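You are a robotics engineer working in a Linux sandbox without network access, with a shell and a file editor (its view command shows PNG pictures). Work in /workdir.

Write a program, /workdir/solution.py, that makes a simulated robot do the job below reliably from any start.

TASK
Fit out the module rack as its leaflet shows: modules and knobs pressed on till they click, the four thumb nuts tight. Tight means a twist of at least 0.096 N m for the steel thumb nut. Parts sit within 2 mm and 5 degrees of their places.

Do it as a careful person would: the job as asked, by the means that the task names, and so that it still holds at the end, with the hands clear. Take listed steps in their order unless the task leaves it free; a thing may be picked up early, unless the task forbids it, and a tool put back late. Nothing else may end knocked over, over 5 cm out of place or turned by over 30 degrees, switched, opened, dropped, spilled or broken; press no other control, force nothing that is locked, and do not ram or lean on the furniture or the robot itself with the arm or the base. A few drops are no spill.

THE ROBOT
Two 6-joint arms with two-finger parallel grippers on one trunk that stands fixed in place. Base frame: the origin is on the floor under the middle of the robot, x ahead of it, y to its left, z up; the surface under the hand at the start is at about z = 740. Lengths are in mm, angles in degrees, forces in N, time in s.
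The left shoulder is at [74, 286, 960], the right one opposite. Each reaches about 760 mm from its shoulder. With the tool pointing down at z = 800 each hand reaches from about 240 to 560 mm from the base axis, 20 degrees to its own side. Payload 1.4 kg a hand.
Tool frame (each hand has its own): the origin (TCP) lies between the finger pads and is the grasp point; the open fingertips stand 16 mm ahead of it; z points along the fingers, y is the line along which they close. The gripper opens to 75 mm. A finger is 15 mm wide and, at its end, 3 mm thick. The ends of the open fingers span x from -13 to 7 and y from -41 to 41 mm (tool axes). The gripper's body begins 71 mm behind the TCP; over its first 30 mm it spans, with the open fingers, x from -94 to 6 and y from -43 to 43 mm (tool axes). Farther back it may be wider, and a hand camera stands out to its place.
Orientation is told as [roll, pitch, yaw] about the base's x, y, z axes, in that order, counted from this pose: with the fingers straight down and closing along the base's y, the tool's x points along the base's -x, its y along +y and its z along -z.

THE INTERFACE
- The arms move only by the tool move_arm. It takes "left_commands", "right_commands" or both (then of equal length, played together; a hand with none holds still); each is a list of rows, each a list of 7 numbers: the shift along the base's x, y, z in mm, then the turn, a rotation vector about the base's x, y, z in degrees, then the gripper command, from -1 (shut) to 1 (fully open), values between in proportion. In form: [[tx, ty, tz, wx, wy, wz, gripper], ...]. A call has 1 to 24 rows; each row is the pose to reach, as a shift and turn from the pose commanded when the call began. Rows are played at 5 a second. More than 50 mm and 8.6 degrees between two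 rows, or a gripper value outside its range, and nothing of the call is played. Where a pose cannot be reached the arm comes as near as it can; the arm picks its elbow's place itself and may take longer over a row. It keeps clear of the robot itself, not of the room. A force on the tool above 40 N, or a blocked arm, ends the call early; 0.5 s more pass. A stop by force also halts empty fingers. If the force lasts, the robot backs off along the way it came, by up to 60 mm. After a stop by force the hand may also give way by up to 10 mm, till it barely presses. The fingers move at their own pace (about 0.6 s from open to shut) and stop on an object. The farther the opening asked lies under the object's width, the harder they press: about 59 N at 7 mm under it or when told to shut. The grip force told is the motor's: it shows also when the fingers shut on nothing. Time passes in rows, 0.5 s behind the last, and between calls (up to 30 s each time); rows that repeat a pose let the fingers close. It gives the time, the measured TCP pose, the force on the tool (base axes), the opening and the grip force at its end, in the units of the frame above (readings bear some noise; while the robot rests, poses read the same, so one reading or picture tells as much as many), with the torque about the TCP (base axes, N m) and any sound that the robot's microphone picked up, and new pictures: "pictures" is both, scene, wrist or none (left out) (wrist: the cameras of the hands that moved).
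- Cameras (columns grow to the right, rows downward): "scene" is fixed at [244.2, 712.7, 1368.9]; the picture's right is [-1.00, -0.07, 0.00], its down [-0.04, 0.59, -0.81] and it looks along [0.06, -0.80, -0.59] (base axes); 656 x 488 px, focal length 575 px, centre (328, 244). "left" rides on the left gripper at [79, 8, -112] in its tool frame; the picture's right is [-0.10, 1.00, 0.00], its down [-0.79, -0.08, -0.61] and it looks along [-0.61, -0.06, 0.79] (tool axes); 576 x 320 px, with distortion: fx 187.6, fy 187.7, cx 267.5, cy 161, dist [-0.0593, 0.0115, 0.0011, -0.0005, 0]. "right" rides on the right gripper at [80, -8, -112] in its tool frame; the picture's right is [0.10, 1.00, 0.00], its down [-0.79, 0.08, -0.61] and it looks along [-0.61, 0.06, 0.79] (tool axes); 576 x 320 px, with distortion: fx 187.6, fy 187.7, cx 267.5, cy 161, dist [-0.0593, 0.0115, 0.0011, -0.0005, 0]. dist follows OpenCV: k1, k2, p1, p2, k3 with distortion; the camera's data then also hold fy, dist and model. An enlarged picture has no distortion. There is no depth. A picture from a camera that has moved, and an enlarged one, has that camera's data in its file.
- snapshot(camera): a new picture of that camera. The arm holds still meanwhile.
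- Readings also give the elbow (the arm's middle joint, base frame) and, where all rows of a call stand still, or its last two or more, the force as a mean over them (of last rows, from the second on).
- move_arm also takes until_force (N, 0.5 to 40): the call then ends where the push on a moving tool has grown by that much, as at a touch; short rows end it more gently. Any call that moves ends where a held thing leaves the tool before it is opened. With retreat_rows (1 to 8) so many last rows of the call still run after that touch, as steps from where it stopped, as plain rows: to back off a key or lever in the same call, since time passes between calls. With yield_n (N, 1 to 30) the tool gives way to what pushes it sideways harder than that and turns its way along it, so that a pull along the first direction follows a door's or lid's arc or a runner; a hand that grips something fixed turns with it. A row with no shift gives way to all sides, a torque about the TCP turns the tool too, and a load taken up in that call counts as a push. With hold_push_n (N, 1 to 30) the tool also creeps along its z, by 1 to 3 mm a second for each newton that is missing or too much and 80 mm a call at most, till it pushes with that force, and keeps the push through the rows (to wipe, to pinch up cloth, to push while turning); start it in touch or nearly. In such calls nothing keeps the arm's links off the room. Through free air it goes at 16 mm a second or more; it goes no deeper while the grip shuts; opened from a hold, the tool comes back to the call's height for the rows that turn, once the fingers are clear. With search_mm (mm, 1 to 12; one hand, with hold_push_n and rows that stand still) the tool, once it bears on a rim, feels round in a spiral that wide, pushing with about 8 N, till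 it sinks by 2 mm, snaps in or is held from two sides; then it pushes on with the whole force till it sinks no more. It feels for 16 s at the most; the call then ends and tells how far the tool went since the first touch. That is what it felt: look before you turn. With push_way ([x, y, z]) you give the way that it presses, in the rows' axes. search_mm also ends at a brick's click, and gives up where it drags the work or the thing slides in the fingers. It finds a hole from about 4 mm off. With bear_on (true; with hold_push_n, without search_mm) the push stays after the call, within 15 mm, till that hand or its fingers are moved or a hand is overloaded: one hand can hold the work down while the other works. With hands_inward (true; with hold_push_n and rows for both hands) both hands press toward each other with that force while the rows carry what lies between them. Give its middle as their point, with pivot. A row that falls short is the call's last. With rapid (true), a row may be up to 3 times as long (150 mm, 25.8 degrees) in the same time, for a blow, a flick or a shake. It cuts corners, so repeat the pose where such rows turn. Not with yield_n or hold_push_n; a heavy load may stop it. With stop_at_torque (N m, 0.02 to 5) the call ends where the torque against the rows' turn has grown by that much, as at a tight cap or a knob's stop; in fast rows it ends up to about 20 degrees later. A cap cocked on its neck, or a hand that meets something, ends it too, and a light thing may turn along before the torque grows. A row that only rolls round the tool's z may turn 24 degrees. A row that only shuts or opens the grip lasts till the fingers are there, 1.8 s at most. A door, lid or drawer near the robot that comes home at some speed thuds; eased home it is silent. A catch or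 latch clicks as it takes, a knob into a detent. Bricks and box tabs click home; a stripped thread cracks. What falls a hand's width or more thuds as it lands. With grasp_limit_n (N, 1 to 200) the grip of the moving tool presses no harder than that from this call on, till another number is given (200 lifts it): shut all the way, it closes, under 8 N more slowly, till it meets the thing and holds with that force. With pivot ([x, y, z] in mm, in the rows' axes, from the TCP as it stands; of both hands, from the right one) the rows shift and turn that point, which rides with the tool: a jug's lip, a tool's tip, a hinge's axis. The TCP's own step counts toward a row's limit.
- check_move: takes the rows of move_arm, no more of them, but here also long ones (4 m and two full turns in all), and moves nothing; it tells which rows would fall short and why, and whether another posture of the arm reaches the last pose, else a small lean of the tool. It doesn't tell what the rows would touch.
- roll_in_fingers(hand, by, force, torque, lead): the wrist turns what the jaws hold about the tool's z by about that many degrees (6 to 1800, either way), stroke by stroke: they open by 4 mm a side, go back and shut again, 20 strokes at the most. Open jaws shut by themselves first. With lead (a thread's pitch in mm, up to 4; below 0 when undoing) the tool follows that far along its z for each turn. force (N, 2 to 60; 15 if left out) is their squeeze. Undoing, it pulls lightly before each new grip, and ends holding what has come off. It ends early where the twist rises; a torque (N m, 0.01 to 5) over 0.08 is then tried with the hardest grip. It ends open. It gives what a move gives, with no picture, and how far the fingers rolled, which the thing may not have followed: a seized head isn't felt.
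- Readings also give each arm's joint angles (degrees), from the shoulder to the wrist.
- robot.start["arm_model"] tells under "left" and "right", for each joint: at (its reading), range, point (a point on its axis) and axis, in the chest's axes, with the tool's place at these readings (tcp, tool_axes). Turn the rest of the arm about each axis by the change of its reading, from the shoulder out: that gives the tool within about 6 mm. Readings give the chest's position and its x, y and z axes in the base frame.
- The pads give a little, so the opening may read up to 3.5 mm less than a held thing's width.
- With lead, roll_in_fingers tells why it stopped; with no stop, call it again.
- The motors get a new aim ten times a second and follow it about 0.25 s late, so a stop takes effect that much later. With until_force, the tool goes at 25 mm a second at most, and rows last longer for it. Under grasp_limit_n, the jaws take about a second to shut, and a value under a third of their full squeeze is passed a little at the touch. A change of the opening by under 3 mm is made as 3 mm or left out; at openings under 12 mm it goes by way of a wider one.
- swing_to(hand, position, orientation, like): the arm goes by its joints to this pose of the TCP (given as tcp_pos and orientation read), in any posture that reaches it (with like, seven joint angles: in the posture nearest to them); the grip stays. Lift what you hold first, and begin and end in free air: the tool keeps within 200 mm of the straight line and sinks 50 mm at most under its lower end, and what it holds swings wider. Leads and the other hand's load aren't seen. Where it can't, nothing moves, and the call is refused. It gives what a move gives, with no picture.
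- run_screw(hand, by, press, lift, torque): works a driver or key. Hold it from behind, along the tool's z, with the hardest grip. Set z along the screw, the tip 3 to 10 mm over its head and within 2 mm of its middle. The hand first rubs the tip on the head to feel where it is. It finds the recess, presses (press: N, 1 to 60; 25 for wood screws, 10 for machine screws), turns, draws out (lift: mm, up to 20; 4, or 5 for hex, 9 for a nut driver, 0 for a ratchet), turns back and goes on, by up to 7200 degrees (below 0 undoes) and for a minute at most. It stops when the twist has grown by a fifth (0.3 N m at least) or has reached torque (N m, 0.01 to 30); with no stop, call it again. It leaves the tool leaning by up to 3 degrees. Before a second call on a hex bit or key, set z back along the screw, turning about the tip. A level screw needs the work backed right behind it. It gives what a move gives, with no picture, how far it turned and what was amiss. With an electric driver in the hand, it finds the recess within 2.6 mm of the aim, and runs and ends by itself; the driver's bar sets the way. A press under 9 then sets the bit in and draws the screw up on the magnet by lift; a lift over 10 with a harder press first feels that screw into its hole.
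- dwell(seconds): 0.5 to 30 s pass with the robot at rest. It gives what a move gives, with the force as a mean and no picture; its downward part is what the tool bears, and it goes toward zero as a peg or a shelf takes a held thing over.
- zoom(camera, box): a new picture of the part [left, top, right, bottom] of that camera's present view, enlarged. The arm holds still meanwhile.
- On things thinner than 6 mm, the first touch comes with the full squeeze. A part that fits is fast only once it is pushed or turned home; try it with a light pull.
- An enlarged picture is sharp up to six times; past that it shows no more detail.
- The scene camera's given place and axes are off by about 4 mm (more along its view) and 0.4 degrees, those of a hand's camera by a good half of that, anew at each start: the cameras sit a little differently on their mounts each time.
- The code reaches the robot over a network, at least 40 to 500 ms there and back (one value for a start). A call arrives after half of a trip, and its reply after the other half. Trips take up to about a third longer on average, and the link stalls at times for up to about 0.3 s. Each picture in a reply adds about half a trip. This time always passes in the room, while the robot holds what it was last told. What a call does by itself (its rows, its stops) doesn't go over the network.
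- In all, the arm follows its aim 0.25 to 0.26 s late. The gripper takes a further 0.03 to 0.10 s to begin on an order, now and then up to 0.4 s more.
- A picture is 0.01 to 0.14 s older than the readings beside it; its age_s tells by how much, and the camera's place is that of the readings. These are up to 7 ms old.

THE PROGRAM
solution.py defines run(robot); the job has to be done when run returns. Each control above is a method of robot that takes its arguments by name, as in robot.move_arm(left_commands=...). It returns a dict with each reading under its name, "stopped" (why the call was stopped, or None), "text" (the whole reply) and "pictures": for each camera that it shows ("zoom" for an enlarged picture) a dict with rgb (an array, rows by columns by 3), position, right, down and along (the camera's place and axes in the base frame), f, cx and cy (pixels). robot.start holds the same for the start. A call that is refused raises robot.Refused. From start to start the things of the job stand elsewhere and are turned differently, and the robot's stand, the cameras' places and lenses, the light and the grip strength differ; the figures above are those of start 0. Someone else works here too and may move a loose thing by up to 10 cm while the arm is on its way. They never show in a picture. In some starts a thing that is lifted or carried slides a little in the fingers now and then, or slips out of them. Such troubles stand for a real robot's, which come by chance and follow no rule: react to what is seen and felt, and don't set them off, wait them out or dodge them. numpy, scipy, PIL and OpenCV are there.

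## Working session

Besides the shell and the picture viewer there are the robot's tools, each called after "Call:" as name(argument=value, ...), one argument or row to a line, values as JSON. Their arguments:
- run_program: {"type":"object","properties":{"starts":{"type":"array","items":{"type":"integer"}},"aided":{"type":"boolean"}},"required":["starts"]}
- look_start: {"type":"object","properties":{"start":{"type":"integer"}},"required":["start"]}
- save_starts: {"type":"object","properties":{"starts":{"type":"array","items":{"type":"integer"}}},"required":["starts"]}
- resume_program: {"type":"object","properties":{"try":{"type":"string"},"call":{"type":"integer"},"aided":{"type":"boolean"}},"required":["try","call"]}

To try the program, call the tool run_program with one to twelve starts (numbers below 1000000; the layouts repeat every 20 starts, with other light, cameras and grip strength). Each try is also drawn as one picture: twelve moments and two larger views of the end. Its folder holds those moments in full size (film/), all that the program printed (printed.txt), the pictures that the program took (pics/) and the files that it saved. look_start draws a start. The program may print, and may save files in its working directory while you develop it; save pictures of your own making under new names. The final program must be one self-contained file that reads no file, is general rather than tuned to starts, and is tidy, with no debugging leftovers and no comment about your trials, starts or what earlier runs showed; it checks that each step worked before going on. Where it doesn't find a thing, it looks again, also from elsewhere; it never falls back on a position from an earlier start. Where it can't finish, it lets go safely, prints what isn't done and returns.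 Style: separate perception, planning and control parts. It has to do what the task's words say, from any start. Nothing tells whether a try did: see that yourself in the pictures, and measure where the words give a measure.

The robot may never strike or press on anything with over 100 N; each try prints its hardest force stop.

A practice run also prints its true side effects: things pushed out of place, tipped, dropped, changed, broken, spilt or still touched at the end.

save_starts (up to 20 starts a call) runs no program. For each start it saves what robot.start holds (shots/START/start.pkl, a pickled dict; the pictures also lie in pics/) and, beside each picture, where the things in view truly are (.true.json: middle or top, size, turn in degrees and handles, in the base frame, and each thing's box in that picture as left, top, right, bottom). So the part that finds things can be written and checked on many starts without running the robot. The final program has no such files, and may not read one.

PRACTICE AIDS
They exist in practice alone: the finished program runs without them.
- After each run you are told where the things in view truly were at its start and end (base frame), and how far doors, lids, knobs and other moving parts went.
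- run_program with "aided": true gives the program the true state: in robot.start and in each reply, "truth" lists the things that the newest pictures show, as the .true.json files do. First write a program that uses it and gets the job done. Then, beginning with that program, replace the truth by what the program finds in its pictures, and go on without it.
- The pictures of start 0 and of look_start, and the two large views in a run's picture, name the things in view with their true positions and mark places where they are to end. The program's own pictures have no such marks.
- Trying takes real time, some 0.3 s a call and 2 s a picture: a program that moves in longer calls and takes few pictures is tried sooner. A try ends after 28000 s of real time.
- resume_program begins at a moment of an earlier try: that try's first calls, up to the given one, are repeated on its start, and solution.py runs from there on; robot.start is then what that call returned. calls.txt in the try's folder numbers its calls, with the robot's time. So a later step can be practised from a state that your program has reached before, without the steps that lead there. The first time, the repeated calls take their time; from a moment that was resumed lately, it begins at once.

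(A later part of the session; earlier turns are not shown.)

```bash
cd /workdir && cat src/p6_plan.py
```

```text
# ======================================================================================================
# Planning: grasps and transfers
# ======================================================================================================

# Where a part belongs: on which thing, its pose there, and how far above that pose the two first meet.
Seat = namedtuple("Seat", "base local entry")
# A way to pinch a thing, in its frame: the line of closing is y of axes; the fingertips stay short of the faces.
Pinch = namedtuple("Pinch", "centre axes width cost faces")
# held is the thing's pose in the tool frame; centre is the point of the thing that lies between the pads.
Grasp = namedtuple("Grasp", "cost hand tool held centre width opening")
Rest = namedtuple("Rest", "turn settled cost")
# A grasp, and the pose to which it brings the thing: its seat if final, else a place on the board.
Move = namedtuple("Move", "cost grasp target final")

STEEPEST = np.cos(56 * DEG)         # the fingers never point farther from straight down
ROOM_COST = np.array([np.inf, 6.0, 3.0, 1.2, 0.3, 0.0])         # for no room, and for each margin of the terrain
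ROUGH = 11                                                      # a rough check takes one in so many points
RELEASE = {True: 9.0, False: 18.0}                              # how far the fingers open at a seat, and elsewhere
HOVER = 26.0                                                    # from so high over a grasp the last look is taken
HANDY_X = 350.0                                                 # so far ahead the hands can lean in most ways
STROKE_OPENING = 2 * RADIUS["nut"] + 12
RACK_SHIFT = 38.0                                               # so far the rack may be drawn toward the robot
AWKWARD = 7.0                                                   # the cost of a pinch from which on that pays


def seat_of(world, thing, colour):
    if thing.kind == "module":
        return Seat(world.rack, pose((0, SLOT_Y[colour], SEAT_Z)), 52.0)
    if thing.kind == "nut":
        return Seat(world.rack, pose((HOLE_X, SLOT_Y[colour], SEAT_Z + PANEL_Z)), STUD_TOP - SEAT_Z - PANEL_Z)
    return Seat(world.modules[colour], pose((SHAFT_X[thing.kind], 0, KNOB_Z)), SHAFT_TOP - KNOB_Z)


def pinches(thing):
    if thing.kind == "module":
        handle = np.array([HANDLE_X, 0, PANEL_Z + 10])
        return [*(Pinch(handle, rots(2, k * np.pi / 2), (25.8, 7.8)[k % 2], 2.0 * (k % 2), [(-EZ, 8.7)]) for k in range(4)),
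                *(Pinch(np.array([29, y, PANEL_Z / 2]), rots(0, k * np.pi / 2), PANEL_Z, 2 + abs(y) / 8, [])
                  for k in (-1, 1) for y in (-17, -8, 8, 17))]
    radius, height = RADIUS[thing.kind], HEIGHT[thing.kind]
    middle, off = (8.2, 2.5) if thing.kind == "nut" else (height / 2, 4.2)
    return [*(Pinch(z * EZ, np.eye(3), 2 * radius, cost, [(-EZ, z), (EZ, height - z), (EX, radius), (-EX, radius)])
              for z, cost in ((middle, 0.0), (middle - off, 2.0), (middle + off, 2.0))),
            *(Pinch(height / 2 * EZ, rots(0, k * np.pi / 2), height, 3.0, []) for k in (-1, 1))]


def spares(thing):
    """By how much the fingers may open beyond a pinch; over a module they stay narrower than its panel."""
    return (16, 9) if thing.round else (13, 9)


def rests(thing):
    """The ways to set a thing down: its turn as the fingers open, the turn to which it settles, and the cost."""
    if thing.kind == "module":
        return [Rest(R, R, 0.0) for R in rots(0, np.array([0, 1, -1]) * LYING_MODULE)]
    leaning = [(0, 0), (180, 180)] + [(k * a, k * b) for k in (-1, 1) for a, b in ((20, 0), (90, 90), (104, 90))]
    return [Rest(rots(1, a * DEG), rots(1, b * DEG), 1.0 * (a != b)) for a, b in leaning]


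def pinched_turns(thing, T, pinch, step):
    """How a thing may be turned once the pads have squared it up, and by how much they turn it."""
    if not thing.round:
        return T[None, :3, :3], np.zeros(1)
    across = unit(np.cross(EZ, T[:3, 2]) + 1e-3 * np.cross(T[:3, 2], EX))
    level = np.c_[np.cross(across, T[:3, 2]), across, T[:3, 2]]
    spins = np.arange(0, 360, step) if pinch.faces else [0]
    spin, askew = (a.ravel() * DEG for a in np.meshgrid(spins, np.arange(-15, 16, step)))
    return level @ rots(2, spin) @ rots(0, askew), np.abs(askew)


def grasp_choices(thing, T, pinch, spare, floor, step=15):
    """Tool poses that pinch a thing which rests at T, its poses in the tool, the costs, and a number for each way to hold it."""
    turns, askew = pinched_turns(thing, T, pinch, step)
    grips = pinch.axes @ tool_axes(0.0, np.arange(0, 360, step / 2) * DEG)
    axes = turns[:, None] @ grips
    i, j = np.nonzero((axes[..., 2, 2] < -STEEPEST) & (np.abs(axes[..., 2, 1]) < 0.62) & (askew[:, None] * 11 < spare - 5))
    axes, grips, centre = axes[i, j], grips[j], carry(T, pinch.centre)
    overshoot = np.full(len(axes), 11.0)           # how far the fingertips reach past the centre
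    for normal, distance in [(-axes[:, 2], centre[2] - floor + 0.5), *((n @ grips, d) for n, d in pinch.faces)]:
        free = distance - 1.2 - np.abs(normal[:, :2]) @ [FINGERTIP_HALF, pinch.width / 2 + 2.5]
        overshoot = np.where(normal[:, 2] > STEEPEST, np.minimum(overshoot, free / np.maximum(normal[:, 2], 0.1)), overshoot)
    pads = np.c_[np.full(len(axes), GRIP_POINT[0]), 0 * overshoot, FINGERTIP_Z - overshoot]
    tools = poses_of(centre - np.einsum("nij,nj->ni", axes, pads), axes)
    held = poses_of(pads - pinch.centre @ grips, grips.transpose(0, 2, 1))
    costs = pinch.cost + (askew[i] / (12 * DEG)) ** 2 + 16 * axes[:, 2, 1] ** 2 + 0.6 * np.maximum(4 - overshoot, 0) ** 1.5
    return tools, held, np.where(overshoot > 0, costs, np.inf), j


def landed(tools, spare):
    """How high tools stand till their fingers close by so much, if the lower fingertip has come down on the floor."""
    return shifted(tools, (np.abs(tools[..., 2, 1]) * spare / 2)[..., None] * EZ)


def effort(world, hand, tools, lift):
    """What it costs an arm to come down on each of some tool poses: a stretched arm is a shaky one."""
    q, above = (world.errors[hand].rough_joints(shifted(tools, height * EZ)) for height in (0, lift))
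    room, ease = (np.minimum(joint_room(q, low), joint_room(above, low)) / DEG for low in (JOINT_LOW, EASY_LOW))
    cost = (np.maximum(12 - ease, 0) / 6) ** 2 + (np.maximum(-q[..., 2] / DEG - 10, 0) / 25) ** 2
    return np.where(room > 2, cost, np.inf)


def leaning(tools, scale):
    """What it costs to tilt the hand away from the tilt at which its camera sees best."""
    return ((np.arcsin(-tools[..., 2, 0]) / DEG - 8) / scale) ** 2


def repeating(tools, thing):
    """What it costs to try a thing again with the hand much as it was when that failed."""
    return sum(5 * np.exp(-(((tools - tool) / [1, 1, 1, 40]) ** 2).sum((1, 2))) for tool in thing.misses)


def unseen(world, terrain, hand, tools, thing):
    """What it costs if the hand's camera does not see a thing as the hand comes down on it."""
    return 4.0 * terrain.hides(carry_all(tools, world.mount(hand)[None, :3, 3])[:, 0] + HOVER * EZ, world.middle(thing))


def crowded(costs, world, terrain, hand, tools, opening, stride=1):
    """Adds to the costs of some tool poses what it costs the hand to come near other things or the robot's stand."""
    mount, possible = world.mount(hand), np.isfinite(costs)
    room = terrain.room(tools[possible], hand_points(mount, opening)[::stride])
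    bulk = carry_all(tools[possible], np.vstack([BODY_POINTS[::9], carry(mount, CAMERA_POINTS[::3])])[::min(stride, 4)])
    from_stand = np.maximum(bulk[..., 0] - STAND_FRONT, bulk[..., 2] - STAND_TOP).min(1)
    costs = costs.copy()
    costs[possible] += ROOM_COST[np.searchsorted((0, *Terrain.MARGINS), room)] + (np.maximum(32 - from_stand, 0) / 10) ** 2
    return costs


def upright(T):
    return T[2, 2] > np.cos(8 * DEG)


def leaders(costs, groups, count):
    """The numbers of the few cheapest entries of each group."""
    order = np.lexsort((costs, groups))
    rank = np.arange(len(order)) - np.searchsorted(groups[order], groups[order])
    return order[(rank < count) & np.isfinite(costs[order])]


class Planner:
    """Plans how one part gets to its seat, by way of places on the board where one grasp will not do."""

    MOVE_COST = 5.0

    def __init__(self, world, thing, seat, hand, but=(), keep_clear=()):
        self.world, self.thing, self.seat, self.hand = world, thing, seat, hand
        self.terrain, self.rests = terrain_of(world, [thing, *but]), rests(thing)
        self.ground = terrain_of(world, [thing, *but], keep_clear) if keep_clear else self.terrain
        self.alone, self.grasps, self.free_places, self.onward = (
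            functools.lru_cache(None)(method) for method in (self.alone, self.grasps, self.free_places, self.onward))

    def alone(self, *up):
        """A pose in free air in which the given direction of the thing points up, and the terrain of the thing alone."""
        T = pose((400, 0, 1000), turn_onto(np.array(up), EZ))
        return T, Terrain([(self.thing.shape, T)])

    def suited(self, grasps, turn):
        """Those grasps in which the thing can be taken up or set down when it is turned so; all, if no turn is given."""
        if turn is None:
            return grasps
        ups = [grasp.held[:3, :3] @ turn[2] for grasp in grasps]
        grasps = [grasp for grasp, up in zip(grasps, ups) if up[2] < -STEEPEST and abs(up[1]) < 0.1]
        if self.thing.round:
            return grasps
        (T, own), mount = self.alone(*turn[2].round(3)), self.world.mounts[self.hand]
        return [grasp for grasp in grasps if own.room(T @ inverse(grasp.held)[None], hand_points(mount, grasp.opening))]

    def grasps(self, hand):
        """For each way to hold the thing, the hand's best grasp on it where it lies."""
        found = self.search_grasps(hand, 15)
        if self.thing.round and (not found or found[0].cost > 6):
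            found = self.search_grasps(hand, 7.5)
        return found if self.thing.round else self.suited(found, self.world.pose(self.thing)[:3, :3])

    def search_grasps(self, hand, step):
        world, thing, found = self.world, self.thing, []
        floors = np.unique(world.floor(world.middle(thing) + level_shifts(20, 20)))
        for pinch, spare, floor in itertools.product(pinches(thing), spares(thing), floors):
            tools, held, costs, ways = grasp_choices(thing, world.pose(thing), pinch, spare, floor, step)
            costs += effort(world, hand, tools, HOVER) + leaning(tools, 35) + repeating(tools, thing)
            costs += unseen(world, self.terrain, hand, tools, thing) + 1.5 * (spare < 10) + 0.7 * (hand != self.hand)
            opening = pinch.width + spare
            best, stood = leaders(costs, ways, 8 if found and found[0].cost < 1.5 else len(costs)), landed(tools, spare)
            best = best[leaders(crowded(costs[best], world, self.terrain, hand, stood[best], opening, ROUGH), ways[best], 90 / step)]
            costs = crowded(costs[best], world, self.terrain, hand, stood[best], opening)
            found += [Grasp(costs[k], hand, tools[best[k]], held[best[k]], pinch.centre, pinch.width, opening)
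                      for k in leaders(costs, ways[best], 1)]
            found.sort(key=lambda grasp: grasp.cost)
        return found

    def plain_grasps(self, hand, turn):
        """Some grasps on the thing wherever it rests on the board, turned so."""
        T, spare, found = resting(self.thing.shape, turn, np.zeros(3), 0.0), spares(self.thing)[0], []
        for pinch in pinches(self.thing)[:1 if self.thing.round else None]:
            tools, _, costs, _ = grasp_choices(self.thing, T, pinch, spare, 0.0)
            found += [Grasp(cost, hand, tool, inverse(tool) @ T, pinch.centre, pinch.width, pinch.width + spare)
                      for cost, tool in zip(costs, tools) if cost < pinch.cost + 1.0]
        return self.suited([found[k] for k in self.world.rng.permutation(len(found))[:90]], turn)

    def free_places(self, k):
        """The places at which the thing may be set down in its k-th way, and their costs."""
        targets, costs = self.draw_places(self.rests[k].turn)
        return targets, costs + self.rests[k].cost

    def draw_places(self, turn):
        """Random poses on the board in which the thing, turned so, has room; and their costs."""
        world, shape, terrain, uniform = self.world, self.thing.shape, self.ground, self.world.rng.uniform
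        T = resting(shape, turn, np.zeros(3), 0.0)
        outline = np.unique(np.round(carry(T, shape.skin)[:, :2] / 5), axis=0) * 5
        footprint = np.c_[outline, np.full(len(outline), 2.0)]
        spots = carry(world.pose(world.board), uniform(-1, 1, (1000 if self.thing.round else 12000, 3)) * [*BOARD_HALF, 0])
        frames = poses_of(spots, rots(2, uniform(0, 2 * np.pi, len(spots))))
        support = footprint * [[2.2, 2.2, 1], [0.6, 0.8, 1]][not self.thing.round]
        frames = frames[(world.floor(carry_all(frames, support[::ROUGH // 2])) == BOARD_Z).all(1)]
        frames = frames[terrain.room(frames, footprint[::ROUGH]) >= 7]
        frames = frames[terrain.room(frames, footprint) >= 7][:250]
        tight = sum(terrain.room(frames, footprint + spare * unit(footprint * [1, 1, 0])) < 10 for spare in (0, 10, 22))
        far = np.linalg.norm(frames[:, :2, 3] - world.pose(world.rack)[:2, 3], axis=1)
        return frames @ T, 0.8 * tight + far / 300

    def goals(self, stops):
        """Where the next move may lead with so many stops to make: turn, poses, and the cost from there on."""
        if stops == 0:
            spins = np.arange(0, 360, 15) * DEG if self.thing.round else np.zeros(1)
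            yield np.eye(3), self.world.pose(self.seat.base) @ self.seat.local @ poses_of(0.0, rots(2, spins)), 0 * spins
        for k, rest in enumerate(self.rests) if stops else ():
            if upright(rest.settled) == (stops == 1) and rest.settled[2, 2] > -0.5:
                targets, costs = self.free_places(k)
                yield rest.turn, targets, costs + self.MOVE_COST + self.onward(k, stops - 1)

    def onward(self, k, stops):
        """The cost of the way to the seat, with so many more stops, from each free place of the k-th kind."""
        rest, targets = self.rests[k], self.free_places(k)[0]
        starts = targets @ inverse(resting(self.thing.shape, rest.turn, np.zeros(3), 0.0))
        starts = starts @ resting(self.thing.shape, rest.settled, np.zeros(3), 0.0)
        best, stride = np.full(len(starts), np.inf), ROUGH if self.thing.round else 1
        for hand in HANDS:
            plain = self.plain_grasps(hand, rest.settled)
            for turn, targets, costs in self.goals(stops):
                grasps = self.suited(plain, turn)
                if grasps and len(targets) and len(starts):
                    ahead = self.holding(grasps, targets, costs[:, None], stops == 0, ROUGH if stops else stride).min(0)
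                    ahead += [grasp.cost for grasp in grasps]
                    best = np.minimum(best, self.holding(grasps, starts, ahead, False, stride).min(1))
        return best

    def holding(self, grasps, targets, costs, final, stride=1):
        """Adds to some costs what it takes to hold the thing at each target (rows) in each grasp (columns)."""
        world, hand = self.world, grasps[0].hand
        tools = targets[:, None] @ np.linalg.inv([grasp.held for grasp in grasps])
        costs = costs + leaning(tools, 15 if final else 35) + effort(world, hand, tools, self.seat.entry + 14 if final else HOVER)
        if final and self.thing.kind == "nut":
            turned = targets[:, None] @ pose(R=rots(2, -75 * DEG)) @ np.linalg.inv(targets[:, None]) @ tools
            costs += np.minimum(effort(world, hand, turned, 0), 4)
        widths = np.array([grasp.width for grasp in grasps])
        for width in np.unique(widths):
            same = widths == width
            costs[:, same] = crowded(costs[:, same], world, self.terrain, hand, tools[:, same], width + RELEASE[final], stride)
        return costs

    def best_move(self, choices, goals, final):
        """The cheapest move to any of the goals, with a grasp out of one of the lists."""
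        moves, start = [], self.world.pose(self.thing)[:3, 3]
        for turn, targets, costs in goals:
            for grasps in filter(None, (self.suited(grasps, turn)[:40] for grasps in choices)):
                costs_ = (costs + np.linalg.norm(targets[:, :3, 3] - start, axis=1) / 250)[:, None] + [g.cost for g in grasps]
                rough = self.holding(grasps, targets, costs_, final, ROUGH)
                for g, grasp in enumerate(grasps):
                    best = np.argsort(rough[:, g])[:6]
                    exact = self.holding([grasp], targets[best], costs_[best, g:g + 1], final)[:, 0]
                    moves += [Move(cost, grasp, targets[t], final) for cost, t in zip(exact, best) if np.isfinite(cost)]
        return min(moves, key=lambda move: move.cost, default=None)

    def next_move(self):
        """The first move of the best way to the seat; its cost is that of the whole way."""
        choices, best = [self.grasps(hand) for hand in HANDS], None
        for stops in range(0 if upright(self.world.pose(self.thing)) else 1, 4) if any(choices) else ():
            if best is None or best.cost > (stops + 1.5) * self.MOVE_COST + 3 * stops:
                move = self.best_move(choices, self.goals(stops), stops == 0)
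                best = move if move and (best is None or move.cost < best.cost) else best
        return best

    def aside(self, grasps=None):
        """The best move to any free place, with one of the given grasps or of all."""
        goals = ((rest.turn, *self.free_places(k), 4 * (1 - rest.settled[2, 2])) for k, rest in enumerate(self.rests))
        return self.best_move([grasps] if grasps else [self.grasps(hand) for hand in HANDS],
                              ((turn, targets, costs + lying) for turn, targets, costs, lying in goals), False)

    def as_taken(self, grasp, turn):
        """The best move that lets a held thing go just over a free place, leaning as it did when it was taken up.

        A module is righted as far as the hand can manage.
        """
        up = turn[2] if self.thing.round else max((rest.turn[2] for rest in self.rests), key=lambda up: up @ turn[2])
        righting, goals = rotvec(turn_onto(up, turn[2])), []
        for share in (0,) if self.thing.round else (0, 0.25, 0.5, 0.75, 1):
            targets, costs = self.draw_places(turn @ rot(share * righting))
            costs += np.abs(targets[:, 0, 3] - HANDY_X) / 50 + (1 - share) * np.linalg.norm(righting) / (5 * DEG)
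            goals += [(None, shifted(targets, drop * EZ), costs + drop) for drop in ((4, 8, 12) if self.thing.round else (4,))]
        return self.best_move([[grasp]], goals, False)


def finger_reach(points, margin):
    """For points in the frames of some tools: how far out each finger meets them, if it is larger by a margin."""
    x, y, z = np.moveaxis(points, -1, 0)
    between = (x > np.interp(z, FINGER[:, 4], FINGER[:, 0]) - margin) & (x < FINGER[-1, 1] + margin)
    return np.where(between & (z < FINGERTIP_Z + 1.5 * margin), [-y, y], -99.0)


class Snatching:
    """Searches grips of any lean, which hold a thing by friction alone, just as it lies."""

    def __init__(self, world, thing, hand):
        self.world, self.thing, self.hand, self.terrain = world, thing, hand, terrain_of(world)
        self.skin = carry(world.pose(thing), thing.shape.surface(1.5 if thing.round else 4.0))

    def overlap(self, tools, opening, stride=1):
        return self.terrain.overlap(tools, hand_points(self.world.mount(self.hand), opening)[::stride])

    def stood(self, tools, spare):
        return landed(tools, spare) if self.thing.round else tools

    def first_guesses(self, count=12000):
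        world, shape, uniform = self.world, self.thing.shape, self.world.rng.uniform
        heading, spin = uniform(-np.pi, np.pi, (2, count))
        axes = rots(2, heading) @ rots(1, np.arccos(uniform(0.45, 1, count))) @ rots(2, spin) @ TOOL_DOWN
        anchors = shape.middle + uniform(-1, 1, (count, 3)) * np.minimum(0.3 * (shape.high - shape.low), 30)
        tools = poses_of(carry(world.pose(self.thing), anchors) - axes @ GRIP_POINT, axes)
        tools = tools[np.isfinite(effort(world, self.hand, tools, HOVER))]
        return tools[np.argsort(self.overlap(tools, 30 if self.thing.round else 70, ROUGH))[:500]]

    def rated(self, tools):
        """The grasps that come of closing the fingers at some tool poses, each after its cost with all overlap counted."""
        world, thing, into_thing = self.world, self.thing, inverse(self.world.pose(self.thing))
        points = (self.skin - tools[:, None, :3, 3]) @ tools[:, :3, :3]
        inner, reach, outer = (finger_reach(points, margin) for margin in (-3.5 if thing.round else -2.5, 0.0, 2.0))
        weights = np.exp((reach - reach.max(2, keepdims=True)) / 0.7)
        contacts = (weights[..., None] * points).sum(2) / weights.sum(2)[..., None]
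        widths, centres = reach.max(2).sum(0), contacts.mean(0)
        openings = 4 * np.ceil((outer.max(2) + [centres[:, 1], -centres[:, 1]]).max(0) / 2) + 8
        middles = np.einsum("nij,nj->ni", tools[:, :3, :3], centres) + tools[:, :3, 3]
        tools = shifted(tools, centres[:, 1:2] * tools[:, :3, 1])
        brink = np.minimum(widths - inner.max(2).sum(0), 8)         # how much of the width only the pads' rims hold
        slant = np.linalg.norm((contacts[1] - contacts[0])[:, ::2], axis=1) / np.maximum(widths, 1)
        arm = np.linalg.norm((middles - world.middle(thing))[:, :2], axis=1)
        costs = effort(world, self.hand, tools, HOVER) + repeating(tools, thing) + (slant / 0.3) ** 2 + (arm / 15) ** 2
        costs += 3 * brink + unseen(world, self.terrain, self.hand, tools, thing) if thing.round else brink ** 2 / 2
        rated = []
        for opening in np.unique(openings[openings <= 75]):
            some = np.flatnonzero((openings == opening) & (widths > 6) & np.isfinite(costs))
            rated += [(costs[k] + overlap, Grasp(costs[k], self.hand, tools[k], inverse(into_thing @ tools[k]),
                                                 carry(into_thing, middles[k]), widths[k], opening))
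                      for k, overlap in zip(some, self.overlap(self.stood(tools[some], opening - widths[some]), opening))]
        return rated

    def grasps(self):
        """Improves the first guesses by ever smaller random changes."""
        found, tools = [], self.first_guesses()
        for scale in np.geomspace(3, 0.6, 12):
            found = sorted(found + self.rated(tools), key=lambda rated: rated[0])[:30] if len(tools) else found
            tools = np.array([nudged(grasp.tool, scale * self.world.rng.normal(0, np.repeat([0.8, 2 * DEG], 3)))
                              for _, grasp in found for _ in range(12)])
        return [grasp._replace(cost=crowded(np.array([grasp.cost]), self.world, self.terrain, self.hand,
                                            self.stood(grasp.tool[None], grasp.opening - grasp.width), grasp.opening)[0])
                for _, grasp in found]


def plan_snatch(world, thing, rival=np.inf):
    """The best grip by friction alone on a thing, if it is clearly better than a pinch of the given cost."""
    limit = rival - (6 if thing.round else 11)
    grasps = [grasp for hand in HANDS for grasp in Snatching(world, thing, hand).grasps()] if limit > 0 else []
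    return min((grasp for grasp in grasps if grasp.cost < limit), key=lambda grasp: grasp.cost, default=None)


def plan_clearing(world, thing, seat, hand):
    """A loose neighbour that keeps a thing from its way to the seat."""
    def gap(other):
        return np.linalg.norm(carry(world.pose(other), other.shape.skin[::5]) - world.middle(thing), axis=1).min()

    neighbours = sorted((other for other in world.parts if other.loose and other is not thing and gap(other) < 150), key=gap)
    for count in range(1, min(len(neighbours), 4) + 1):
        if Planner(world, thing, seat, hand, but=neighbours[:count]).next_move():
            return neighbours[count - 1]
    return None


def behind_rack(world, points):
    x, y, _ = carry(inverse(world.site), points).T
    return (x > 70) & (np.abs(y) < 115)


def cramped(world, thing):
    """Whether a small part lies so close behind the rack that it would be awkward to pinch past the modules."""
    if not (thing.loose and thing.round and behind_rack(world, world.middle(thing))):
        return False
    planner = Planner(world, thing, None, HANDS[0])
    planner.terrain = terrain_of(world, [thing, *world.modules.values()],
                                 [(module.shape, world.site @ seat_of(world, module, colour).local)
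                                  for colour, module in world.modules.items()])
    return all(grasp.cost > AWKWARD for hand in HANDS for grasp in planner.grasps(hand))


def before_rack(world, thing):
    """Whether a loose part lies where the rack is to be drawn, or too near to be picked up afterwards."""
    if not thing.loose:
        return False
    x, y, _ = carry(inverse(world.site) @ world.pose(thing), thing.shape.skin).T
    return ((x > -85 - RACK_SHIFT) & (x < 0) & (np.abs(y) < 104)).any()


def plan_drawing(world):
    """The hand, and the tool pose in which it pinches the middle wall of the empty rack; a low hand pulls best."""
    axes = tool_axes(0.0, np.arange(45, 14, -5) * DEG)
    tools = world.pose(world.rack) @ poses_of([10, 0, 48] - axes @ GRIP_POINT, axes)
    ends, options = shifted(tools, -RACK_SHIFT * world.site[:3, 0]), []
    for hand in HANDS:
        costs = 0.4 * np.arange(len(tools)) + effort(world, hand, tools, HOVER) + effort(world, hand, ends, HOVER)
        costs = crowded(costs, world, terrain_of(world), hand, tools, LOOKING_WIDTH)
        options.append((hand, tools, crowded(costs, world, terrain_of(world, [world.rack]), hand, ends, LOOKING_WIDTH)))
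    return cheapest(options)


def cheapest(options):
    """The best hand and tool pose out of some lists of poses with their costs; None if none is possible."""
    hand, tools, costs = min(options, key=lambda option: option[2].min())
    return (hand, tools[costs.argmin()]) if np.isfinite(costs.min()) else None


def tools_round(hand, point, pads, tilt):
    """Tool poses that put a point of the tool on a point of the room, turning clockwise from one to the next."""
    radial = np.arctan2(*(point - arm_base(hand))[1::-1])
    axes = tool_axes(radial + np.arange(105, -106, -15) * DEG, tilt)
    return poses_of(point - axes @ pads, axes)


def plan_strokes(world, nut, seat):
    """The hand, and its tool poses round a seated nut in the sense of tightening, that give the longest easy stroke."""
    terrain, point, options = terrain_of(world, [nut]), carry(world.pose(seat.base) @ seat.local, 9.5 * EZ), []
    for hand, tilt in itertools.product(HANDS, np.arange(8, 48, 6) * DEG):
        tools = tools_round(hand, point, GRIP_POINT, tilt)
        costs = crowded(effort(world, hand, tools, 22) + leaning(tools, 25), world, terrain, hand, tools, STROKE_OPENING)
        for first, last in itertools.combinations(range(len(tools)), 2):
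            options.append((last - first - 1.5 * costs[first:last + 1].max(), hand, tools[first:last + 1]))
    worth, hand, tools = max(options, key=lambda option: option[0])
    return (hand, tools) if np.isfinite(worth) else None


def plan_push(world, thing, point, pads, opening):
    """The hand, and the tool pose that puts a point of the tool on a point of a seated thing, to push it home."""
    terrain, options = terrain_of(world, [thing]), []
    for hand, tilt in itertools.product(HANDS, np.arange(0, 54, 6) * DEG):
        tools = tools_round(hand, carry(world.pose(thing), point), pads, tilt)
        costs = effort(world, hand, tools, 18) + leaning(tools, 15) + repeating(tools, thing)
        options.append((hand, tools, crowded(costs, world, terrain, hand, tools, opening)))
    return cheapest(options)
```

```bash
cd /workdir && cat src/p8_scout.py
```

```text
# ======================================================================================================
# Control: looking for things
# ======================================================================================================

class Scout:
    """Leads the hands' cameras to where they find the things, and keeps the estimates fresh."""

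    OVERLOOKS = [(370, 90, -15, 12), (400, 170, -40, 15), (330, 20, -35, 18), (420, 120, 15, 15)]     # x, y, yaw, tilt
    HINT, LIKELY, CERTAIN = 0.27, 0.42, 0.55        # shares of a thing's edges that have to be found

    def __init__(self, world, arms):
        self.world, self.arms, self.hand = world, arms, HANDS[0]
        self.album = []                 # survey pictures, taken since anything was last moved
        self.refuted = []               # places that looked like a part from afar, but not from close by

    def use(self, hand):
        """Clears the bench of the other arm."""
        for other, arm in self.arms.items():
            if other != hand:
                arm.park()
        self.hand = hand
        return self.arms[hand]

    def observe(self, arm, picture):
        scores = self.world.observe(picture, arm.hand, arm.opening)
        for thing in scores:
            score = max(score for part, score in scores.items() if part is thing or (part.parent is thing and part.fitted))
            if picture.f > 1.2 * np.linalg.norm(self.world.middle(thing) - picture.eye):
                thing.doubts = thing.doubts + 1 if score < 0.7 * POOR_MATCH else 0
        return scores

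    def look(self, arm, point, times):
        """Takes in an enlarged picture round a point; returns it, and how well the things in it matched."""
        local = carry(inverse(self.world.camera(arm.hand)), point)
        picture = arm.zoom(local[:2] / local[2], times)
        return picture, self.observe(arm, picture)

    def viewpoints(self, hand, centre, low, high, count=2500):
        terrain = terrain_of(self.world)
        return Viewpoints(self.world, terrain, hand, centre + low, centre + high + (terrain.unknown_base - BOARD_Z) * EZ, count)

    def best_viewpoint(self, centre, low, high, rate):
        """Of the poses with a camera in a box, the one that is rated best: its hand and pose."""
        options = [(0.0, None, None)]
        for hand in HANDS:
            views = self.viewpoints(hand, centre, low, high)
            if len(views.poses):
                rating = rate(views) * views.nearness * (1.0 if hand == self.hand else 0.65)
                options.append((rating.max(), hand, views.poses[rating.argmax()]))
        return max(options, key=lambda option: option[0])[1:]

    def go_to_look(self, hand, T):
        arm = self.use(hand)
        arm.rise()
        arm.open_to(LOOKING_WIDTH)
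        with contextlib.suppress(Setback):      # a look from where the arm got to will do
            arm.travel(T)
        return arm

    # ---- Tying the arms to the room

    def prepare(self, scene):
        world, fits = self.world, []
        for picture in self.overviews(scene):
            fits += filter(None, [find_rack(world, picture)])
            if fits and fits[-1].score > self.CERTAIN:
                break
        fit = max(fits, key=lambda fit: fit.score, default=None)
        if fit is None or fit.score < self.LIKELY:
            raise Setback("the rack is not to be seen")
        world.site = pose((*fit.T[:2, 3], BOARD_Z), rots(2, np.arctan2(fit.T[1, 0], fit.T[0, 0])))
        world.put(world.rack, world.site, spread((40, 40, 0.1), (0.05, 0.05, 8)))
        for hand in HANDS:
            self.calibrate(hand, 4)
            world.site = world.pose(world.rack)
        world.anchor(world.board)

    def overviews(self, scene):
        """Pictures in which to look for the rack: that of the fixed camera first, then wide ones from the hands."""
        picture = Picture(scene, white_of([scene]))
        picture.hand = STAND, np.eye(4)
        yield picture
        for hand, (x, y, yaw, tilt) in itertools.product(HANDS, self.OVERLOOKS):
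            side = SIDE[hand]
            yield self.go_to_look(hand, pose((x, y * side, 1010), tool_axes(yaw * side * DEG, tilt * DEG))).snapshot()

    def calibrate(self, hand, count):
        """Looks at the rack from so many postures, which ties this arm's readings to the room."""
        sighted = 0
        for _ in range(count + 5):
            sighted += self.sight_rack(self.go_to_look(hand, self.telling_view(hand)))
            if sighted == count:
                return
        raise Setback(f"the {hand} hand does not see the rack")

    def telling_view(self, hand):
        """Of some poses from which the whole rack is seen, the one in which the arm's errors are least known."""
        world, rack = self.world, self.world.pose(self.world.rack)
        views = self.viewpoints(hand, rack[:3, 3], [-280, -300, 230], [120, 300, 350], 4000)
        corners = carry(rack, [(x, y, STUD_TOP) for x in (-70, 70) for y in (-98, 98)])
        usable = np.argsort(-np.minimum(views.worth(corners, WIDE_WINDOW).min(1), 0.25), kind="stable")[:25]
        rates = np.zeros((len(usable), 6, len(world.P)))
        for rate, q, T in zip(rates, views.joints[usable], views.poses[usable]):
            rate[:, world.arm_slot[hand]] = lever(rack[:3, 3] - T[:3, 3]) @ world.errors[hand].rate(q, 0.0)
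        rates = (rates - world.rate(world.rack)) * np.repeat([1, 150], 3)[:, None]
        return views.poses[usable[((rates @ world.P) * rates).sum((1, 2)).argmax()]]

    def sight_rack(self, arm):
        """Finds the rack afresh in a wide picture; tells whether it was there."""
        world, wide = self.world, arm.snapshot()
        for near in (world.pose(world.rack), None):
            fit = find_rack(world, wide, near)
            if fit and fit.score > self.CERTAIN:
                break
        else:
            return False
        if np.linalg.norm((fit.T - world.pose(world.rack))[:2, 3]) > 90:
            world.loosen(world.rack, (150, 150, 0), (0, 0, 15))
        world.seen_at(arm.hand, world.rack, inverse(wide.T) @ fit.T, 4 * fit.covariance + spread(1, 0.3))
        self.observe(arm, wide)
        if not world.board.found:
            guess = world.pose(world.rack) @ pose((-60, 0, 0))
            level = best_guesses(world.board.shape, [guess], world.solids(), [wide], 40, 1)[0]
            world.put(world.board, level, spread((5, 5, 0.1), (0.05, 0.05, 1)))
        self.look(arm, world.middle(world.rack), 2)
        return True

    def regain_bearings(self):
        """Allows for a rack that has moved and for arms that are not where they are thought to be."""
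        self.world.loosen(self.world.rack, (30, 30, 0), (0, 0, 8))
        for hand in HANDS:
            self.world.doubt_arm(hand)
            self.calibrate(hand, 3)

    # ---- Searching

    def take_stock(self):
        """Finds all the parts, so that no hand runs into one; what is not plain from afar is looked at closely."""
        parts = self.world.parts
        for views in [(8, 12)] + [(0, 4)] * 6:
            self.search(parts, len(parts), views)
            for thing in parts:
                if thing.found and not thing.sure and thing.score < (0.8 if thing.kind == "nut" else 0.65):
                    self.examine(thing)
            if all(thing.found for thing in parts):
                return

    def search(self, wanted, count, views):
        """Surveys the bench, least seen places first, till so many of the wanted things are found."""
        world, unread, tried = self.world, list(self.album), []
        for taken in itertools.count():
            for picture in self.album[-1:]:
                self.spot_modules(picture)
            done = taken == views[1]
            while unread and (done or all(module.found for module in world.modules.values())):
                self.spot_small_parts(unread.pop(), tried)
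            if done or (taken >= views[0] and sum(thing.plain for thing in wanted) >= count):
                return
            picture = self.survey([thing for thing in wanted if not thing.plain])
            self.album.append(picture)
            unread.append(picture)

    def survey(self, missing):
        """Takes the picture that best shows the places where the missing things may still be."""
        world, terrain = self.world, terrain_of(self.world)
        x, y = (np.arange(low + 12, high - 5, 20) for low, high in SEARCH_AREA.T)
        places = carry(world.site, [(a, b, 0) for a in x for b in y])
        places[:, 2] = world.floor(places) + 8
        places = places[terrain.at(places) < places[:, 2] + 12]
        odds = 1.0 + 5 * behind_rack(world, places)
        for thing in missing:
            if thing.last_place is not None:
                odds += 30 * np.exp(-(np.linalg.norm((places - thing.last_place)[:, :2], axis=1) / 110) ** 4)
        for picture in self.album:
            odds *= 1 - 0.97 * np.minimum(1.3 * terrain.shown(picture, places), 1)
        hand, T = self.best_viewpoint(world.site[:3, 3], [-280, -380, 190], [160, 380, 330],
                                      lambda views: views.worth(places, SURVEY_WINDOW) @ odds)
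        if hand is None:
            raise Setback("no hand gets to a place from which to search")
        arm = self.go_to_look(hand, T)
        picture = arm.zoom(SURVEY_WINDOW.mean(0), 2)
        self.observe(arm, picture)
        return picture

    def spot_modules(self, picture):
        """A patch of a module's colour that does not show enough of it gets a look of its own."""
        world = self.world
        for module in world.modules.values():
            place = None if module.found else module_spot(world, picture, module.colour)
            if place is None or self.is_refuted(place, 20) or self.accept(Verdict(world, [module], place, [picture], 35), self.LIKELY):
                continue
            closer = self.view_of(place, 70, 2, [])
            again = module_spot(world, closer, module.colour) if closer else None
            if again is None or not self.accept(Verdict(world, [module], again, [closer], 40, []), self.LIKELY):
                self.refuted.append(place)

    def spot_small_parts(self, picture, tried):
        world = self.world
        for _, place, colours in sorted(small_spots(world, picture), key=lambda spot: -spot[0] - 5 * bool(spot[2]))[:14]:
            things = [knob for knob in world.knobs if knob.colour in colours]
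            things = things or [min(world.nuts, key=lambda nut: nut.score + nut.sure)]
            things = [thing for thing in things if not thing.sure]
            if things and not self.is_refuted(place, 10) and sum(np.linalg.norm(place - spot) < 9 for spot in tried) < 3:
                tried.append(place)
                verdict = Verdict(world, things, place, self.album, 8)
                if verdict.score and verdict.merit > verdict.thing.score:
                    self.accept(verdict, self.HINT if colours else self.LIKELY)

    def is_refuted(self, place, within):
        return any(np.linalg.norm((place - spot)[:2]) < within for spot in self.refuted)

    def accept(self, verdict, least):
        """Takes a thing to lie as the verdict says, if it matches well enough and nothing else lies there."""
        world = self.world
        if verdict.score <= least:
            return False
        thing, middle = verdict.thing, carry(verdict.fit.T, verdict.thing.shape.middle)
        rivals = [other for other in world.parts
                  if other.loose and other is not thing and np.linalg.norm(world.middle(other) - middle) < 12]
        if any(other.sure or other.score > verdict.merit - 0.05 for other in rivals):
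            return False
        for other in rivals:
            world.forget(other)
        world.put(thing, verdict.fit.T, verdict.fit.covariance + spread((1.2, 1.2, 0), (0, 0, 0.5)))
        thing.score = verdict.merit
        return True

    def view_of(self, place, radius, times, earlier):
        """A close picture of a place, from another side than the earlier ones; None if no camera gets there."""
        def rate(views):
            rays = unit(views.eyes - place)
            rating = views.worth(place + level_shifts(radius, radius), CLOSE_WINDOW).mean(1) ** 2
            rating *= 1 - 0.9 * np.maximum(rays[:, 2] - 0.7, 0)
            for picture in earlier:
                rating *= np.minimum(np.linalg.norm(rays - unit(picture.eye - place), axis=1), 1.0)
            return rating / np.linalg.norm(views.eyes - place, axis=1)

        hand, T = self.best_viewpoint(place, [-230, -230, 150], [200, 230, 270], rate)
        return self.look(self.go_to_look(hand, T), place, times)[0] if hand else None

    def close_view(self, thing, place, earlier):
        return self.view_of(place, 6, 4, earlier) if thing.round else self.view_of(place, 45, 2, earlier)

    def examine(self, thing):
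        """Looks closely at where a thing is thought to lie, from more sides till it is clear what lies there and how."""
        world, place, pictures = self.world, self.world.middle(thing), []
        was_there, hints = thing.plain, [world.pose(thing)]
        world.forget(thing)
        rivals = [other for other in world.knobs if other.colour == thing.colour and not other.sure and thing.round]
        for count in range(1, 5):
            picture = self.close_view(thing, place, pictures)
            if picture is None:
                break
            pictures.append(picture)
            verdict = Verdict(world, rivals or [thing], place, pictures, 12 if thing.round else 25, hints)
            clear = verdict.lead > (0.1, 0.07, 0.055, 0.03 * thing.round)[count - 1]
            if clear and self.accept(verdict, self.CERTAIN - (0.015 if thing.kind == "nut" else 0.04) * (count - 1)):
                verdict.thing.sure = True
                return
            if verdict.score < 0.15 + 0.07 * count and count > was_there:
                break
            hints += [verdict.fit.T] if verdict.score else []
        self.refuted.append(place)
        if was_there:
            self.album = [picture for picture in self.album if not picture.holds(picture.project(place)[0])]

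    def recheck(self, thing, seat):
        """Looks from two sides at a part that does not match on its seat, and gives it up for lost if it is not there."""
        world, place, pictures = self.world, self.world.middle(thing), []
        for _ in range(2):
            pictures += filter(None, [self.close_view(thing, place, pictures)])
        seated, others = world.pose(seat.base) @ seat.local, world.solids([thing])
        fit = max((Fit(thing.shape, shifted(seated, height * EZ), spread((0.7, 0.7, 2), 1), others, pictures)
                   for height in np.arange(0, seat.entry + 2, 3)), key=lambda fit: fit.score)
        if fit.score > self.LIKELY:
            world.put(thing, shifted(seat.local, (fit.T - seated)[2, 3] * EZ), spread((0.3, 0.3, 1), 0.2), seat.base)
        else:
            self.note_fall(thing)

    def search_panels(self, thing):
        """Looks on the seated modules for a small part that may have fallen there."""
        world = self.world
        places = carry(world.pose(world.rack), [(x, y, SEAT_Z + PANEL_Z + 7) for x in (-35, 35) for y in (-64, 0, 64)])
        for place in sorted(places, key=lambda place: np.linalg.norm(place - thing.last_place)):
            pictures = []
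            for _ in range(2):
                pictures += filter(None, [self.view_of(place, 35, 3, pictures)])
            if self.accept(Verdict(world, [thing], place, pictures, 35), self.CERTAIN - 0.05):
                return

    def locate(self, things):
        """One of these things, once it is known where and how it lies, and where the modules are."""
        world, modules = self.world, list(self.world.modules.values())
        for _ in range(6):
            for thing in world.parts:
                if thing.loose and thing.doubts > 1:
                    self.examine(thing)
            if not all(module.found for module in modules):
                self.search(modules, len(modules), (0, 6))
            if not any(thing.plain for thing in things):
                self.search(things, 1, (0, 3 if len(self.album) > 9 else 10))
            for thing in things:
                if thing.round and thing.fallen and not any(other.found for other in things):
                    self.search_panels(thing)
            found = [thing for thing in things if thing.found]
            if not found:
                break
            thing = max(found, key=lambda thing: (not thing.loose, world.over_rack(world.middle(thing)), thing.sure, thing.plain,
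                                                  world.middle(thing)[1]))
            if thing.sure:
                return thing
            self.examine(thing)
        self.album, self.refuted = [], []
        raise Setback(f"the {things[0]} is not to be seen")

    # ---- Keeping track

    def note_fall(self, thing):
        """A thing is lost. A module may have knocked its neighbours; a small part on the rack would lie in the way."""
        world = self.world
        world.forget(thing)
        self.album, self.refuted, thing.fallen = [], [], True
        if thing.round and world.over_rack(thing.last_place):
            self.search_panels(thing)
        for other in world.parts if thing.kind == "module" else ():
            if other.loose and np.linalg.norm((world.middle(other) - thing.last_place)[:2]) < 200:
                world.loosen(other, (2, 2, 0), (0, 0, 2))
                other.sure, other.doubts = False, 0 if other.round else 2

    def confirm(self, arm, thing, times):
        """Refines the place of a loose thing from over it, and makes sure that it and the modules have not moved."""
        world = self.world
        world.loosen(thing, (0.7, 0.7, 0), (0, 0, 0.7))
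        picture, scores = self.look(arm, world.middle(thing), times)
        if scores.get(thing, 1.0) < POOR_MATCH and not terrain_of(world, [thing]).hides(picture.eye[None], world.middle(thing))[0]:
            thing.sure = False
            raise Setback(f"the {thing} is not as it was last seen")
        if any(module.loose and module.doubts > 1 for module in world.modules.values()):
            raise Setback("a module is not where it was last seen")

    def track(self, arm, thing, point, times):
        """Refines the pose of a held thing, which may have slid, and of what is to be seen round a point."""
        world = self.world
        world.loosen(thing, (0.1, 0.1, 0.7), 0.4)
        picture, scores = self.look(arm, point, times)
        if scores.get(thing, 0.0) < self.CERTAIN:
            fit = find_held(world, thing, picture)
            if fit and fit.score > max(scores.get(thing, 0.0) + 0.08, self.LIKELY):
                world.put(thing, inverse(arm.pose) @ fit.T, spread(0.3, 0.7), arm.hand)
                world.loosen(thing, (0.3, 0.3, 2), 1)
                scores = self.observe(arm, picture)
        return scores
```

```bash
cd /workdir && cat src/p9_job.py | head -300
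```

```text
# ======================================================================================================
# Control: handling the parts
# ======================================================================================================

def closeness(thing):
    """How many times a picture of a thing between the fingers is enlarged."""
    return 4 if thing.round else 2


def squared_up(thing, grasp):
    """The pose in the tool of a thing that the pads have just centred and squared up."""
    planned, now = grasp.held[:3, :3], thing.local[:3, :3]
    swing = rotvec(turn_onto(planned[:, 2], now[:, 2]) if thing.round else now @ planned.T)[1]
    return pose(carry(thing.local, grasp.centre) * [1, 0, 1], rot(swing * EY) @ planned) @ pose(-grasp.centre)


class Handler:
    """Takes loose parts up and sets them down."""

    LIGHT_GRIP = 12.0       # N; a hard squeeze would shoot a round part out from between the fingertips

    def __init__(self, world, scout):
        self.world, self.scout = world, scout
        self.grasp, self.origin = None, None        # how the last part was taken up, and from which pose

    def pick(self, thing, grasp):
        """Takes a part up in a pinch, which squares it up between the pads."""
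        world, arm = self.world, self.reach_for(thing, grasp)
        self.close_on(arm, thing, grasp, 3.5, Arm.FULL_GRIP)
        local = squared_up(thing, grasp)
        world.put(thing, local, spread((1.0, 0.4, 0.8), (0.7, 1.5, 0.7), local[:3, :3] @ grasp.centre), arm.hand)
        self.scout.look(arm, world.middle(thing), closeness(thing))
        arm.rise()
        self.check_hold(arm, thing)
        return arm

    def snatch(self, thing, grasp):
        """Brings a part to a free place in a grip that holds by friction alone."""
        arm = self.reach_for(thing, grasp)
        self.close_on(arm, thing, grasp, grasp.width / 2, self.LIGHT_GRIP if thing.round else Arm.FULL_GRIP)
        self.world.loosen(thing, 1.5, 5)
        self.scout.track(arm, thing, self.world.middle(thing), closeness(thing))
        self.empty_hands()

    def reach_for(self, thing, grasp):
        """Brings the open fingers down round a part."""
        world, scout = self.world, self.scout
        on_thing = inverse(world.pose(thing)) @ grasp.tool

        def tool(height=0.0):
            return raised(world.pose(thing) @ on_thing, height)

        thing.misses.append(grasp.tool)
        arm = scout.use(grasp.hand)
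        arm.rise()
        arm.open_to(grasp.opening)
        arm.travel(arm.above(tool()))
        scout.confirm(arm, thing, 3 if thing.round else 2)
        arm.go(tool(HOVER))
        scout.confirm(arm, thing, closeness(thing))
        arm.settle(tool(HOVER), 2.0, 1)
        scout.album, aim = [], np.zeros(3)
        for rise in (HOVER, 10, 10, 10):
            arm.dip(shifted(tool(), aim), rise, 1.0)
            miss = (arm.pose - tool())[:3, 3]
            if miss[2] > 15:
                thing.sure = False
                raise Setback(f"something keeps the fingers from the {thing}")
            if np.linalg.norm(miss[:2]) < 2.8 and -3 < miss[2] < 1.8:
                break
            aim = np.clip(aim - 0.7 * miss, -3, 3)
        return arm

    def close_on(self, arm, thing, grasp, leeway, force):
        world = self.world
        self.grasp, self.origin = grasp, world.pose(thing)
        arm.work_fingers(0.0, 5 if force == Arm.FULL_GRIP else 9, force)
        if abs(arm.opening - grasp.width) > leeway:
            thing.sure = False
            arm.work_fingers(grasp.opening)
            raise Setback(f"the fingers did not close on the {thing} as planned")
        thing.misses, thing.fallen = thing.misses[:-1], False
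        world.hand_over(thing, arm.hand)

    def check_hold(self, arm, thing, point=None, times=None):
        """Looks at a held thing, and at what lies round a point; it has to sit in the fingers much as planned."""
        if arm.opening < self.grasp.width / 2:
            raise Setback(f"the {thing} has slipped out")
        self.scout.track(arm, thing, self.world.middle(thing) if point is None else point, times or closeness(thing))
        planned, now = self.grasp.held, thing.local
        turn = angle_between(planned[:3, 2], now[:3, 2]) if thing.round else np.linalg.norm(twist_to(planned, now)[3:])
        slide = np.linalg.norm(carry(now, self.grasp.centre) - carry(planned, self.grasp.centre))
        if turn > 12 * DEG or slide > 10 or thing.doubts > 1:
            raise Setback(f"the {thing} has shifted in the fingers")

    def set_down(self, arm, thing, target):
        world = self.world

        def tool(height=0.0):
            return shifted(target, height * EZ) @ inverse(thing.local)

        arm.travel(arm.above(tool()))
        self.scout.track(arm, thing, (world.middle(thing) + target[:3, 3]) / 2, 2)
        arm.go(tool(16))
        self.scout.track(arm, thing, world.middle(thing), closeness(thing))
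        for depth in (3.0, 6.0):
            arm.dip(tool(), 10, depth)
            if (arm.pose - tool())[2, 3] < 2.0:
                break
        arm.work_fingers(arm.opening + RELEASE[False])
        world.hand_over(thing, None)
        thing.sure, self.scout.refuted = False, []
        arm.rise()

    def draw_rack(self, hand, tool, length):
        """Pinches a wall of the rack and slides it so far toward the robot."""
        world, arm, rack = self.world, self.scout.use(hand), self.world.rack
        on_rack = inverse(world.pose(rack)) @ tool
        arm.rise()
        arm.open_to(LOOKING_WIDTH)
        arm.travel(arm.above(tool))
        self.scout.look(arm, world.middle(rack), 2)
        arm.go(shifted(world.pose(rack) @ on_rack, HOVER * EZ))
        arm.settle(world.pose(rack) @ on_rack, 2.0, 2)
        arm.work_fingers(0.0, 5)
        start = arm.pose
        try:
            arm.drag(-world.site[:3, 0], length)
            arm.go(arm.pose, free=False)
        finally:
            arm.work_fingers(LOOKING_WIDTH)
            rack.local = shifted(rack.local, (arm.pose - start)[:3, 3] * [1, 1, 0])
            world.loosen(rack, (5, 5, 0), (0, 0, 3))
            self.scout.album = []
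            self.scout.calibrate(hand, 2)

    def empty_hands(self):
        """Takes the hands up, and sets down at a free place what they still hold."""
        world = self.world
        for hand, arm in self.scout.arms.items():
            thing = world.held(hand)
            arm.rise()
            if thing and arm.opening < self.grasp.width / 2:
                self.scout.note_fall(thing)
            elif thing:
                self.scout.track(arm, thing, world.middle(thing), closeness(thing))
                planner, grasp = Planner(world, thing, None, hand), self.grasp._replace(held=thing.local)
                move = planner.aside([grasp]) or planner.as_taken(grasp, self.origin[:3, :3])
                self.set_down(arm, thing, move.target if move else self.origin)


class HoleOdds:
    """Where a hole may lie round the place at which it is seen, given the landings that missed it."""

    GRID = level_shifts(3.5, 0.35)[:, :2]
    CAPTURE, SCATTER = 0.7, 0.7

    def __init__(self):
        squares = (self.GRID ** 2).sum(1)
        self.odds = np.exp(-0.5 * squares / 0.7 ** 2) + 0.07 * np.exp(-0.5 * squares / 1.8 ** 2)

    def missed(self, landing):
        self.odds *= 1 - 0.7 * np.exp(-(np.linalg.norm(self.GRID - landing, axis=1) / self.CAPTURE) ** 4)

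    def best_aim(self):
        squares = ((self.GRID[:, None] - self.GRID) ** 2).sum(2)
        return self.GRID[(np.exp(-0.5 * squares / self.SCATTER ** 2) @ self.odds).argmax()]


class Mounting:
    """Puts one held part on its seat. The arm is too coarse to hit it at once, so it taps till the part sinks in."""

    RISE, DEPTH, TAPS = 6.0, 7.0, 45

    def __init__(self, handler, arm, thing, seat, target):
        self.handler, self.world, self.arm, self.thing, self.seat = handler, handler.world, arm, thing, seat
        turn = self.world.pose(seat.base)[:3, :3].T @ target[:3, :3]
        self.local = seat.local @ pose(R=rots(2, np.arctan2(turn[1, 0], turn[0, 0]) * thing.round))

    def seated(self):
        return self.world.pose(self.seat.base) @ self.local

    def tool(self, height, offset=(0.0, 0.0)):
        """The pose of the tool that holds the part so high over its seat, and so far beside it."""
        return shifted(self.seated(), (*offset, height)) @ inverse(self.thing.local)

    def gap(self):
        return (self.world.pose(self.thing) - self.seated())[:3, 3]

    def look(self, times=None):
        mouth = self.seated()[:3, 3] + self.seat.entry * EZ
        self.handler.check_hold(self.arm, self.thing, (mouth + self.world.middle(self.thing)) / 2, times)
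        if self.seat.base.doubts > 1:
            raise Setback(f"the {self.seat.base} is not where it was last seen")

    def press(self, height, *forces):
        self.arm.press(self.tool(height), self.seated()[:3, 3] + height * EZ, *forces)

    def carry_out(self):
        """Leaves the part on its seat, pressed home unless it is a nut."""
        arm, thing, entry = self.arm, self.thing, self.seat.entry
        arm.travel(arm.above(self.tool(entry)))
        self.look(2)
        arm.go(self.tool(entry + 14))
        self.look()
        arm.go(self.tool(entry + self.RISE))
        self.look()
        arm.pressing = None if thing.kind == "nut" else thing
        try:
            self.tap_in()
        except Setback:
            if not thing.fitted:
                raise
        if arm.pressing:
            push_till_click(arm, self.tool(0.0), self.seated()[:3, 3])
        if thing in self.world.knobs and not thing.fitted:
            self.look()
            if not self.on_shaft(entry):
                raise Setback(f"the {thing} is not on its shaft")
        height = max(self.gap()[2], 0.0)
        self.world.put(thing, shifted(self.local, height * EZ), spread((0.3, 0.3, 1.5), 0.2), self.seat.base)
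        arm.work_fingers(arm.opening + RELEASE[True])

    def find_level(self):
        """The height at which a round part stands on its shaft or stud, felt by setting it down beside the hole."""
        entry, beside = self.seat.entry, 3.5 * unit(self.arm.pose[:2, 1])
        for offset in (beside, -beside, 1.5 * beside):
            self.arm.dip(self.tool(entry, offset), self.RISE, self.DEPTH)
            aside, sunk = np.linalg.norm(self.gap()[:2]), entry - self.gap()[2]
            if self.thing.kind != "nut" and sunk > 2.5 and aside < 5 and self.goes_on(entry):
                break
            if (2.5 if sunk > 2 else 1.8) < aside < 7:
                self.world.felt(self.thing, self.seat.base, self.gap()[2] - entry + 0.3)
                return self.look_again(self.gap()[2])
            if sunk > 2:
                self.arm.go(self.tool(entry + self.RISE, self.gap()[:2]))
        return entry

    def look_again(self, level):
        """Lifts the part off a level for another look; returns that level as it is then reckoned."""
        self.arm.go(self.tool(level + self.RISE))
        before = self.gap()[2]
        self.look()
        change = self.gap()[2] - before
        return level + change if abs(change) < 1.5 else level

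    def tap_in(self):
        arm, thing = self.arm, self.thing
        levels = [self.find_level() if thing.round else self.seat.entry]
        hole, drift = HoleOdds(), np.zeros(2)
        for tap in range(1, self.TAPS + 1):
            if self.on_shaft(self.seat.entry):
                return
            aim, level = hole.best_aim(), np.median(levels[-3:])
            arm.dip(self.tool(level, aim - drift), self.RISE, self.DEPTH if thing.round else 18.0)
            landing, height = self.gap()[:2], self.gap()[2]
            if level - height > (1.5 if thing.round else 6.0) and self.goes_on(level):
                return
            hole.missed(landing)
            drift = np.clip(drift + max(1 / (tap + 1), 0.25) * (landing - aim), -4, 4)
            if not thing.round:
                self.look_again(level)
            elif height > level + 3 or tap % 14 == 0:
                self.look_again(max(height, level))
                levels = [self.find_level()]
            elif tap % 7 == 0:
                levels = [self.look_again(level)]
            elif height > level - 1.5:
                levels.append(height)
        raise Setback(f"the {thing} does not find its seat")

    def goes_on(self, level):
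        """Whether the part, having sunk a little, goes on down under a light push."""
        if self.thing.kind == "module":
            self.arm.go(self.tool(4.0), 6.0, free=False)
            self.press(4.0, 4.0)
            return self.gap()[2] < 7.5
        if self.thing.kind != "nut":
            self.press(level - self.seat.entry + 3.0, 3.0)
            return self.on_shaft(level)
        if level - self.gap()[2] < 2.5:
            self.press(level - 3.5, 3.0)
        if level - self.gap()[2] < 2.5:
            return False
        with contextlib.suppress(Setback):      # once turned, a nut is let go: it may have caught, and would lift the rack
            self.start_thread()
        return True

    def on_shaft(self, level):
        """Whether the part is a knob that has clicked, or is far below the level of its shaft's top."""
        return self.thing in self.world.knobs and (self.thing.fitted or level - self.gap()[2] > 5.5)

    def start_thread(self):
        """Turns a nut that has sunk on its stud, pushing lightly, as far as the hand can."""
        arm, world = self.arm, self.world
        centre, start = pose(world.pose(self.thing)[:3, 3]), self.tool(self.gap()[2], self.gap()[:2])
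        tools = centre @ poses_of(0.0, rots(2, -np.arange(6, 151, 6) * DEG)) @ inverse(centre) @ start
        costs = crowded(effort(world, arm.hand, tools, 20), world, terrain_of(world), arm.hand, tools, STROKE_OPENING)
```

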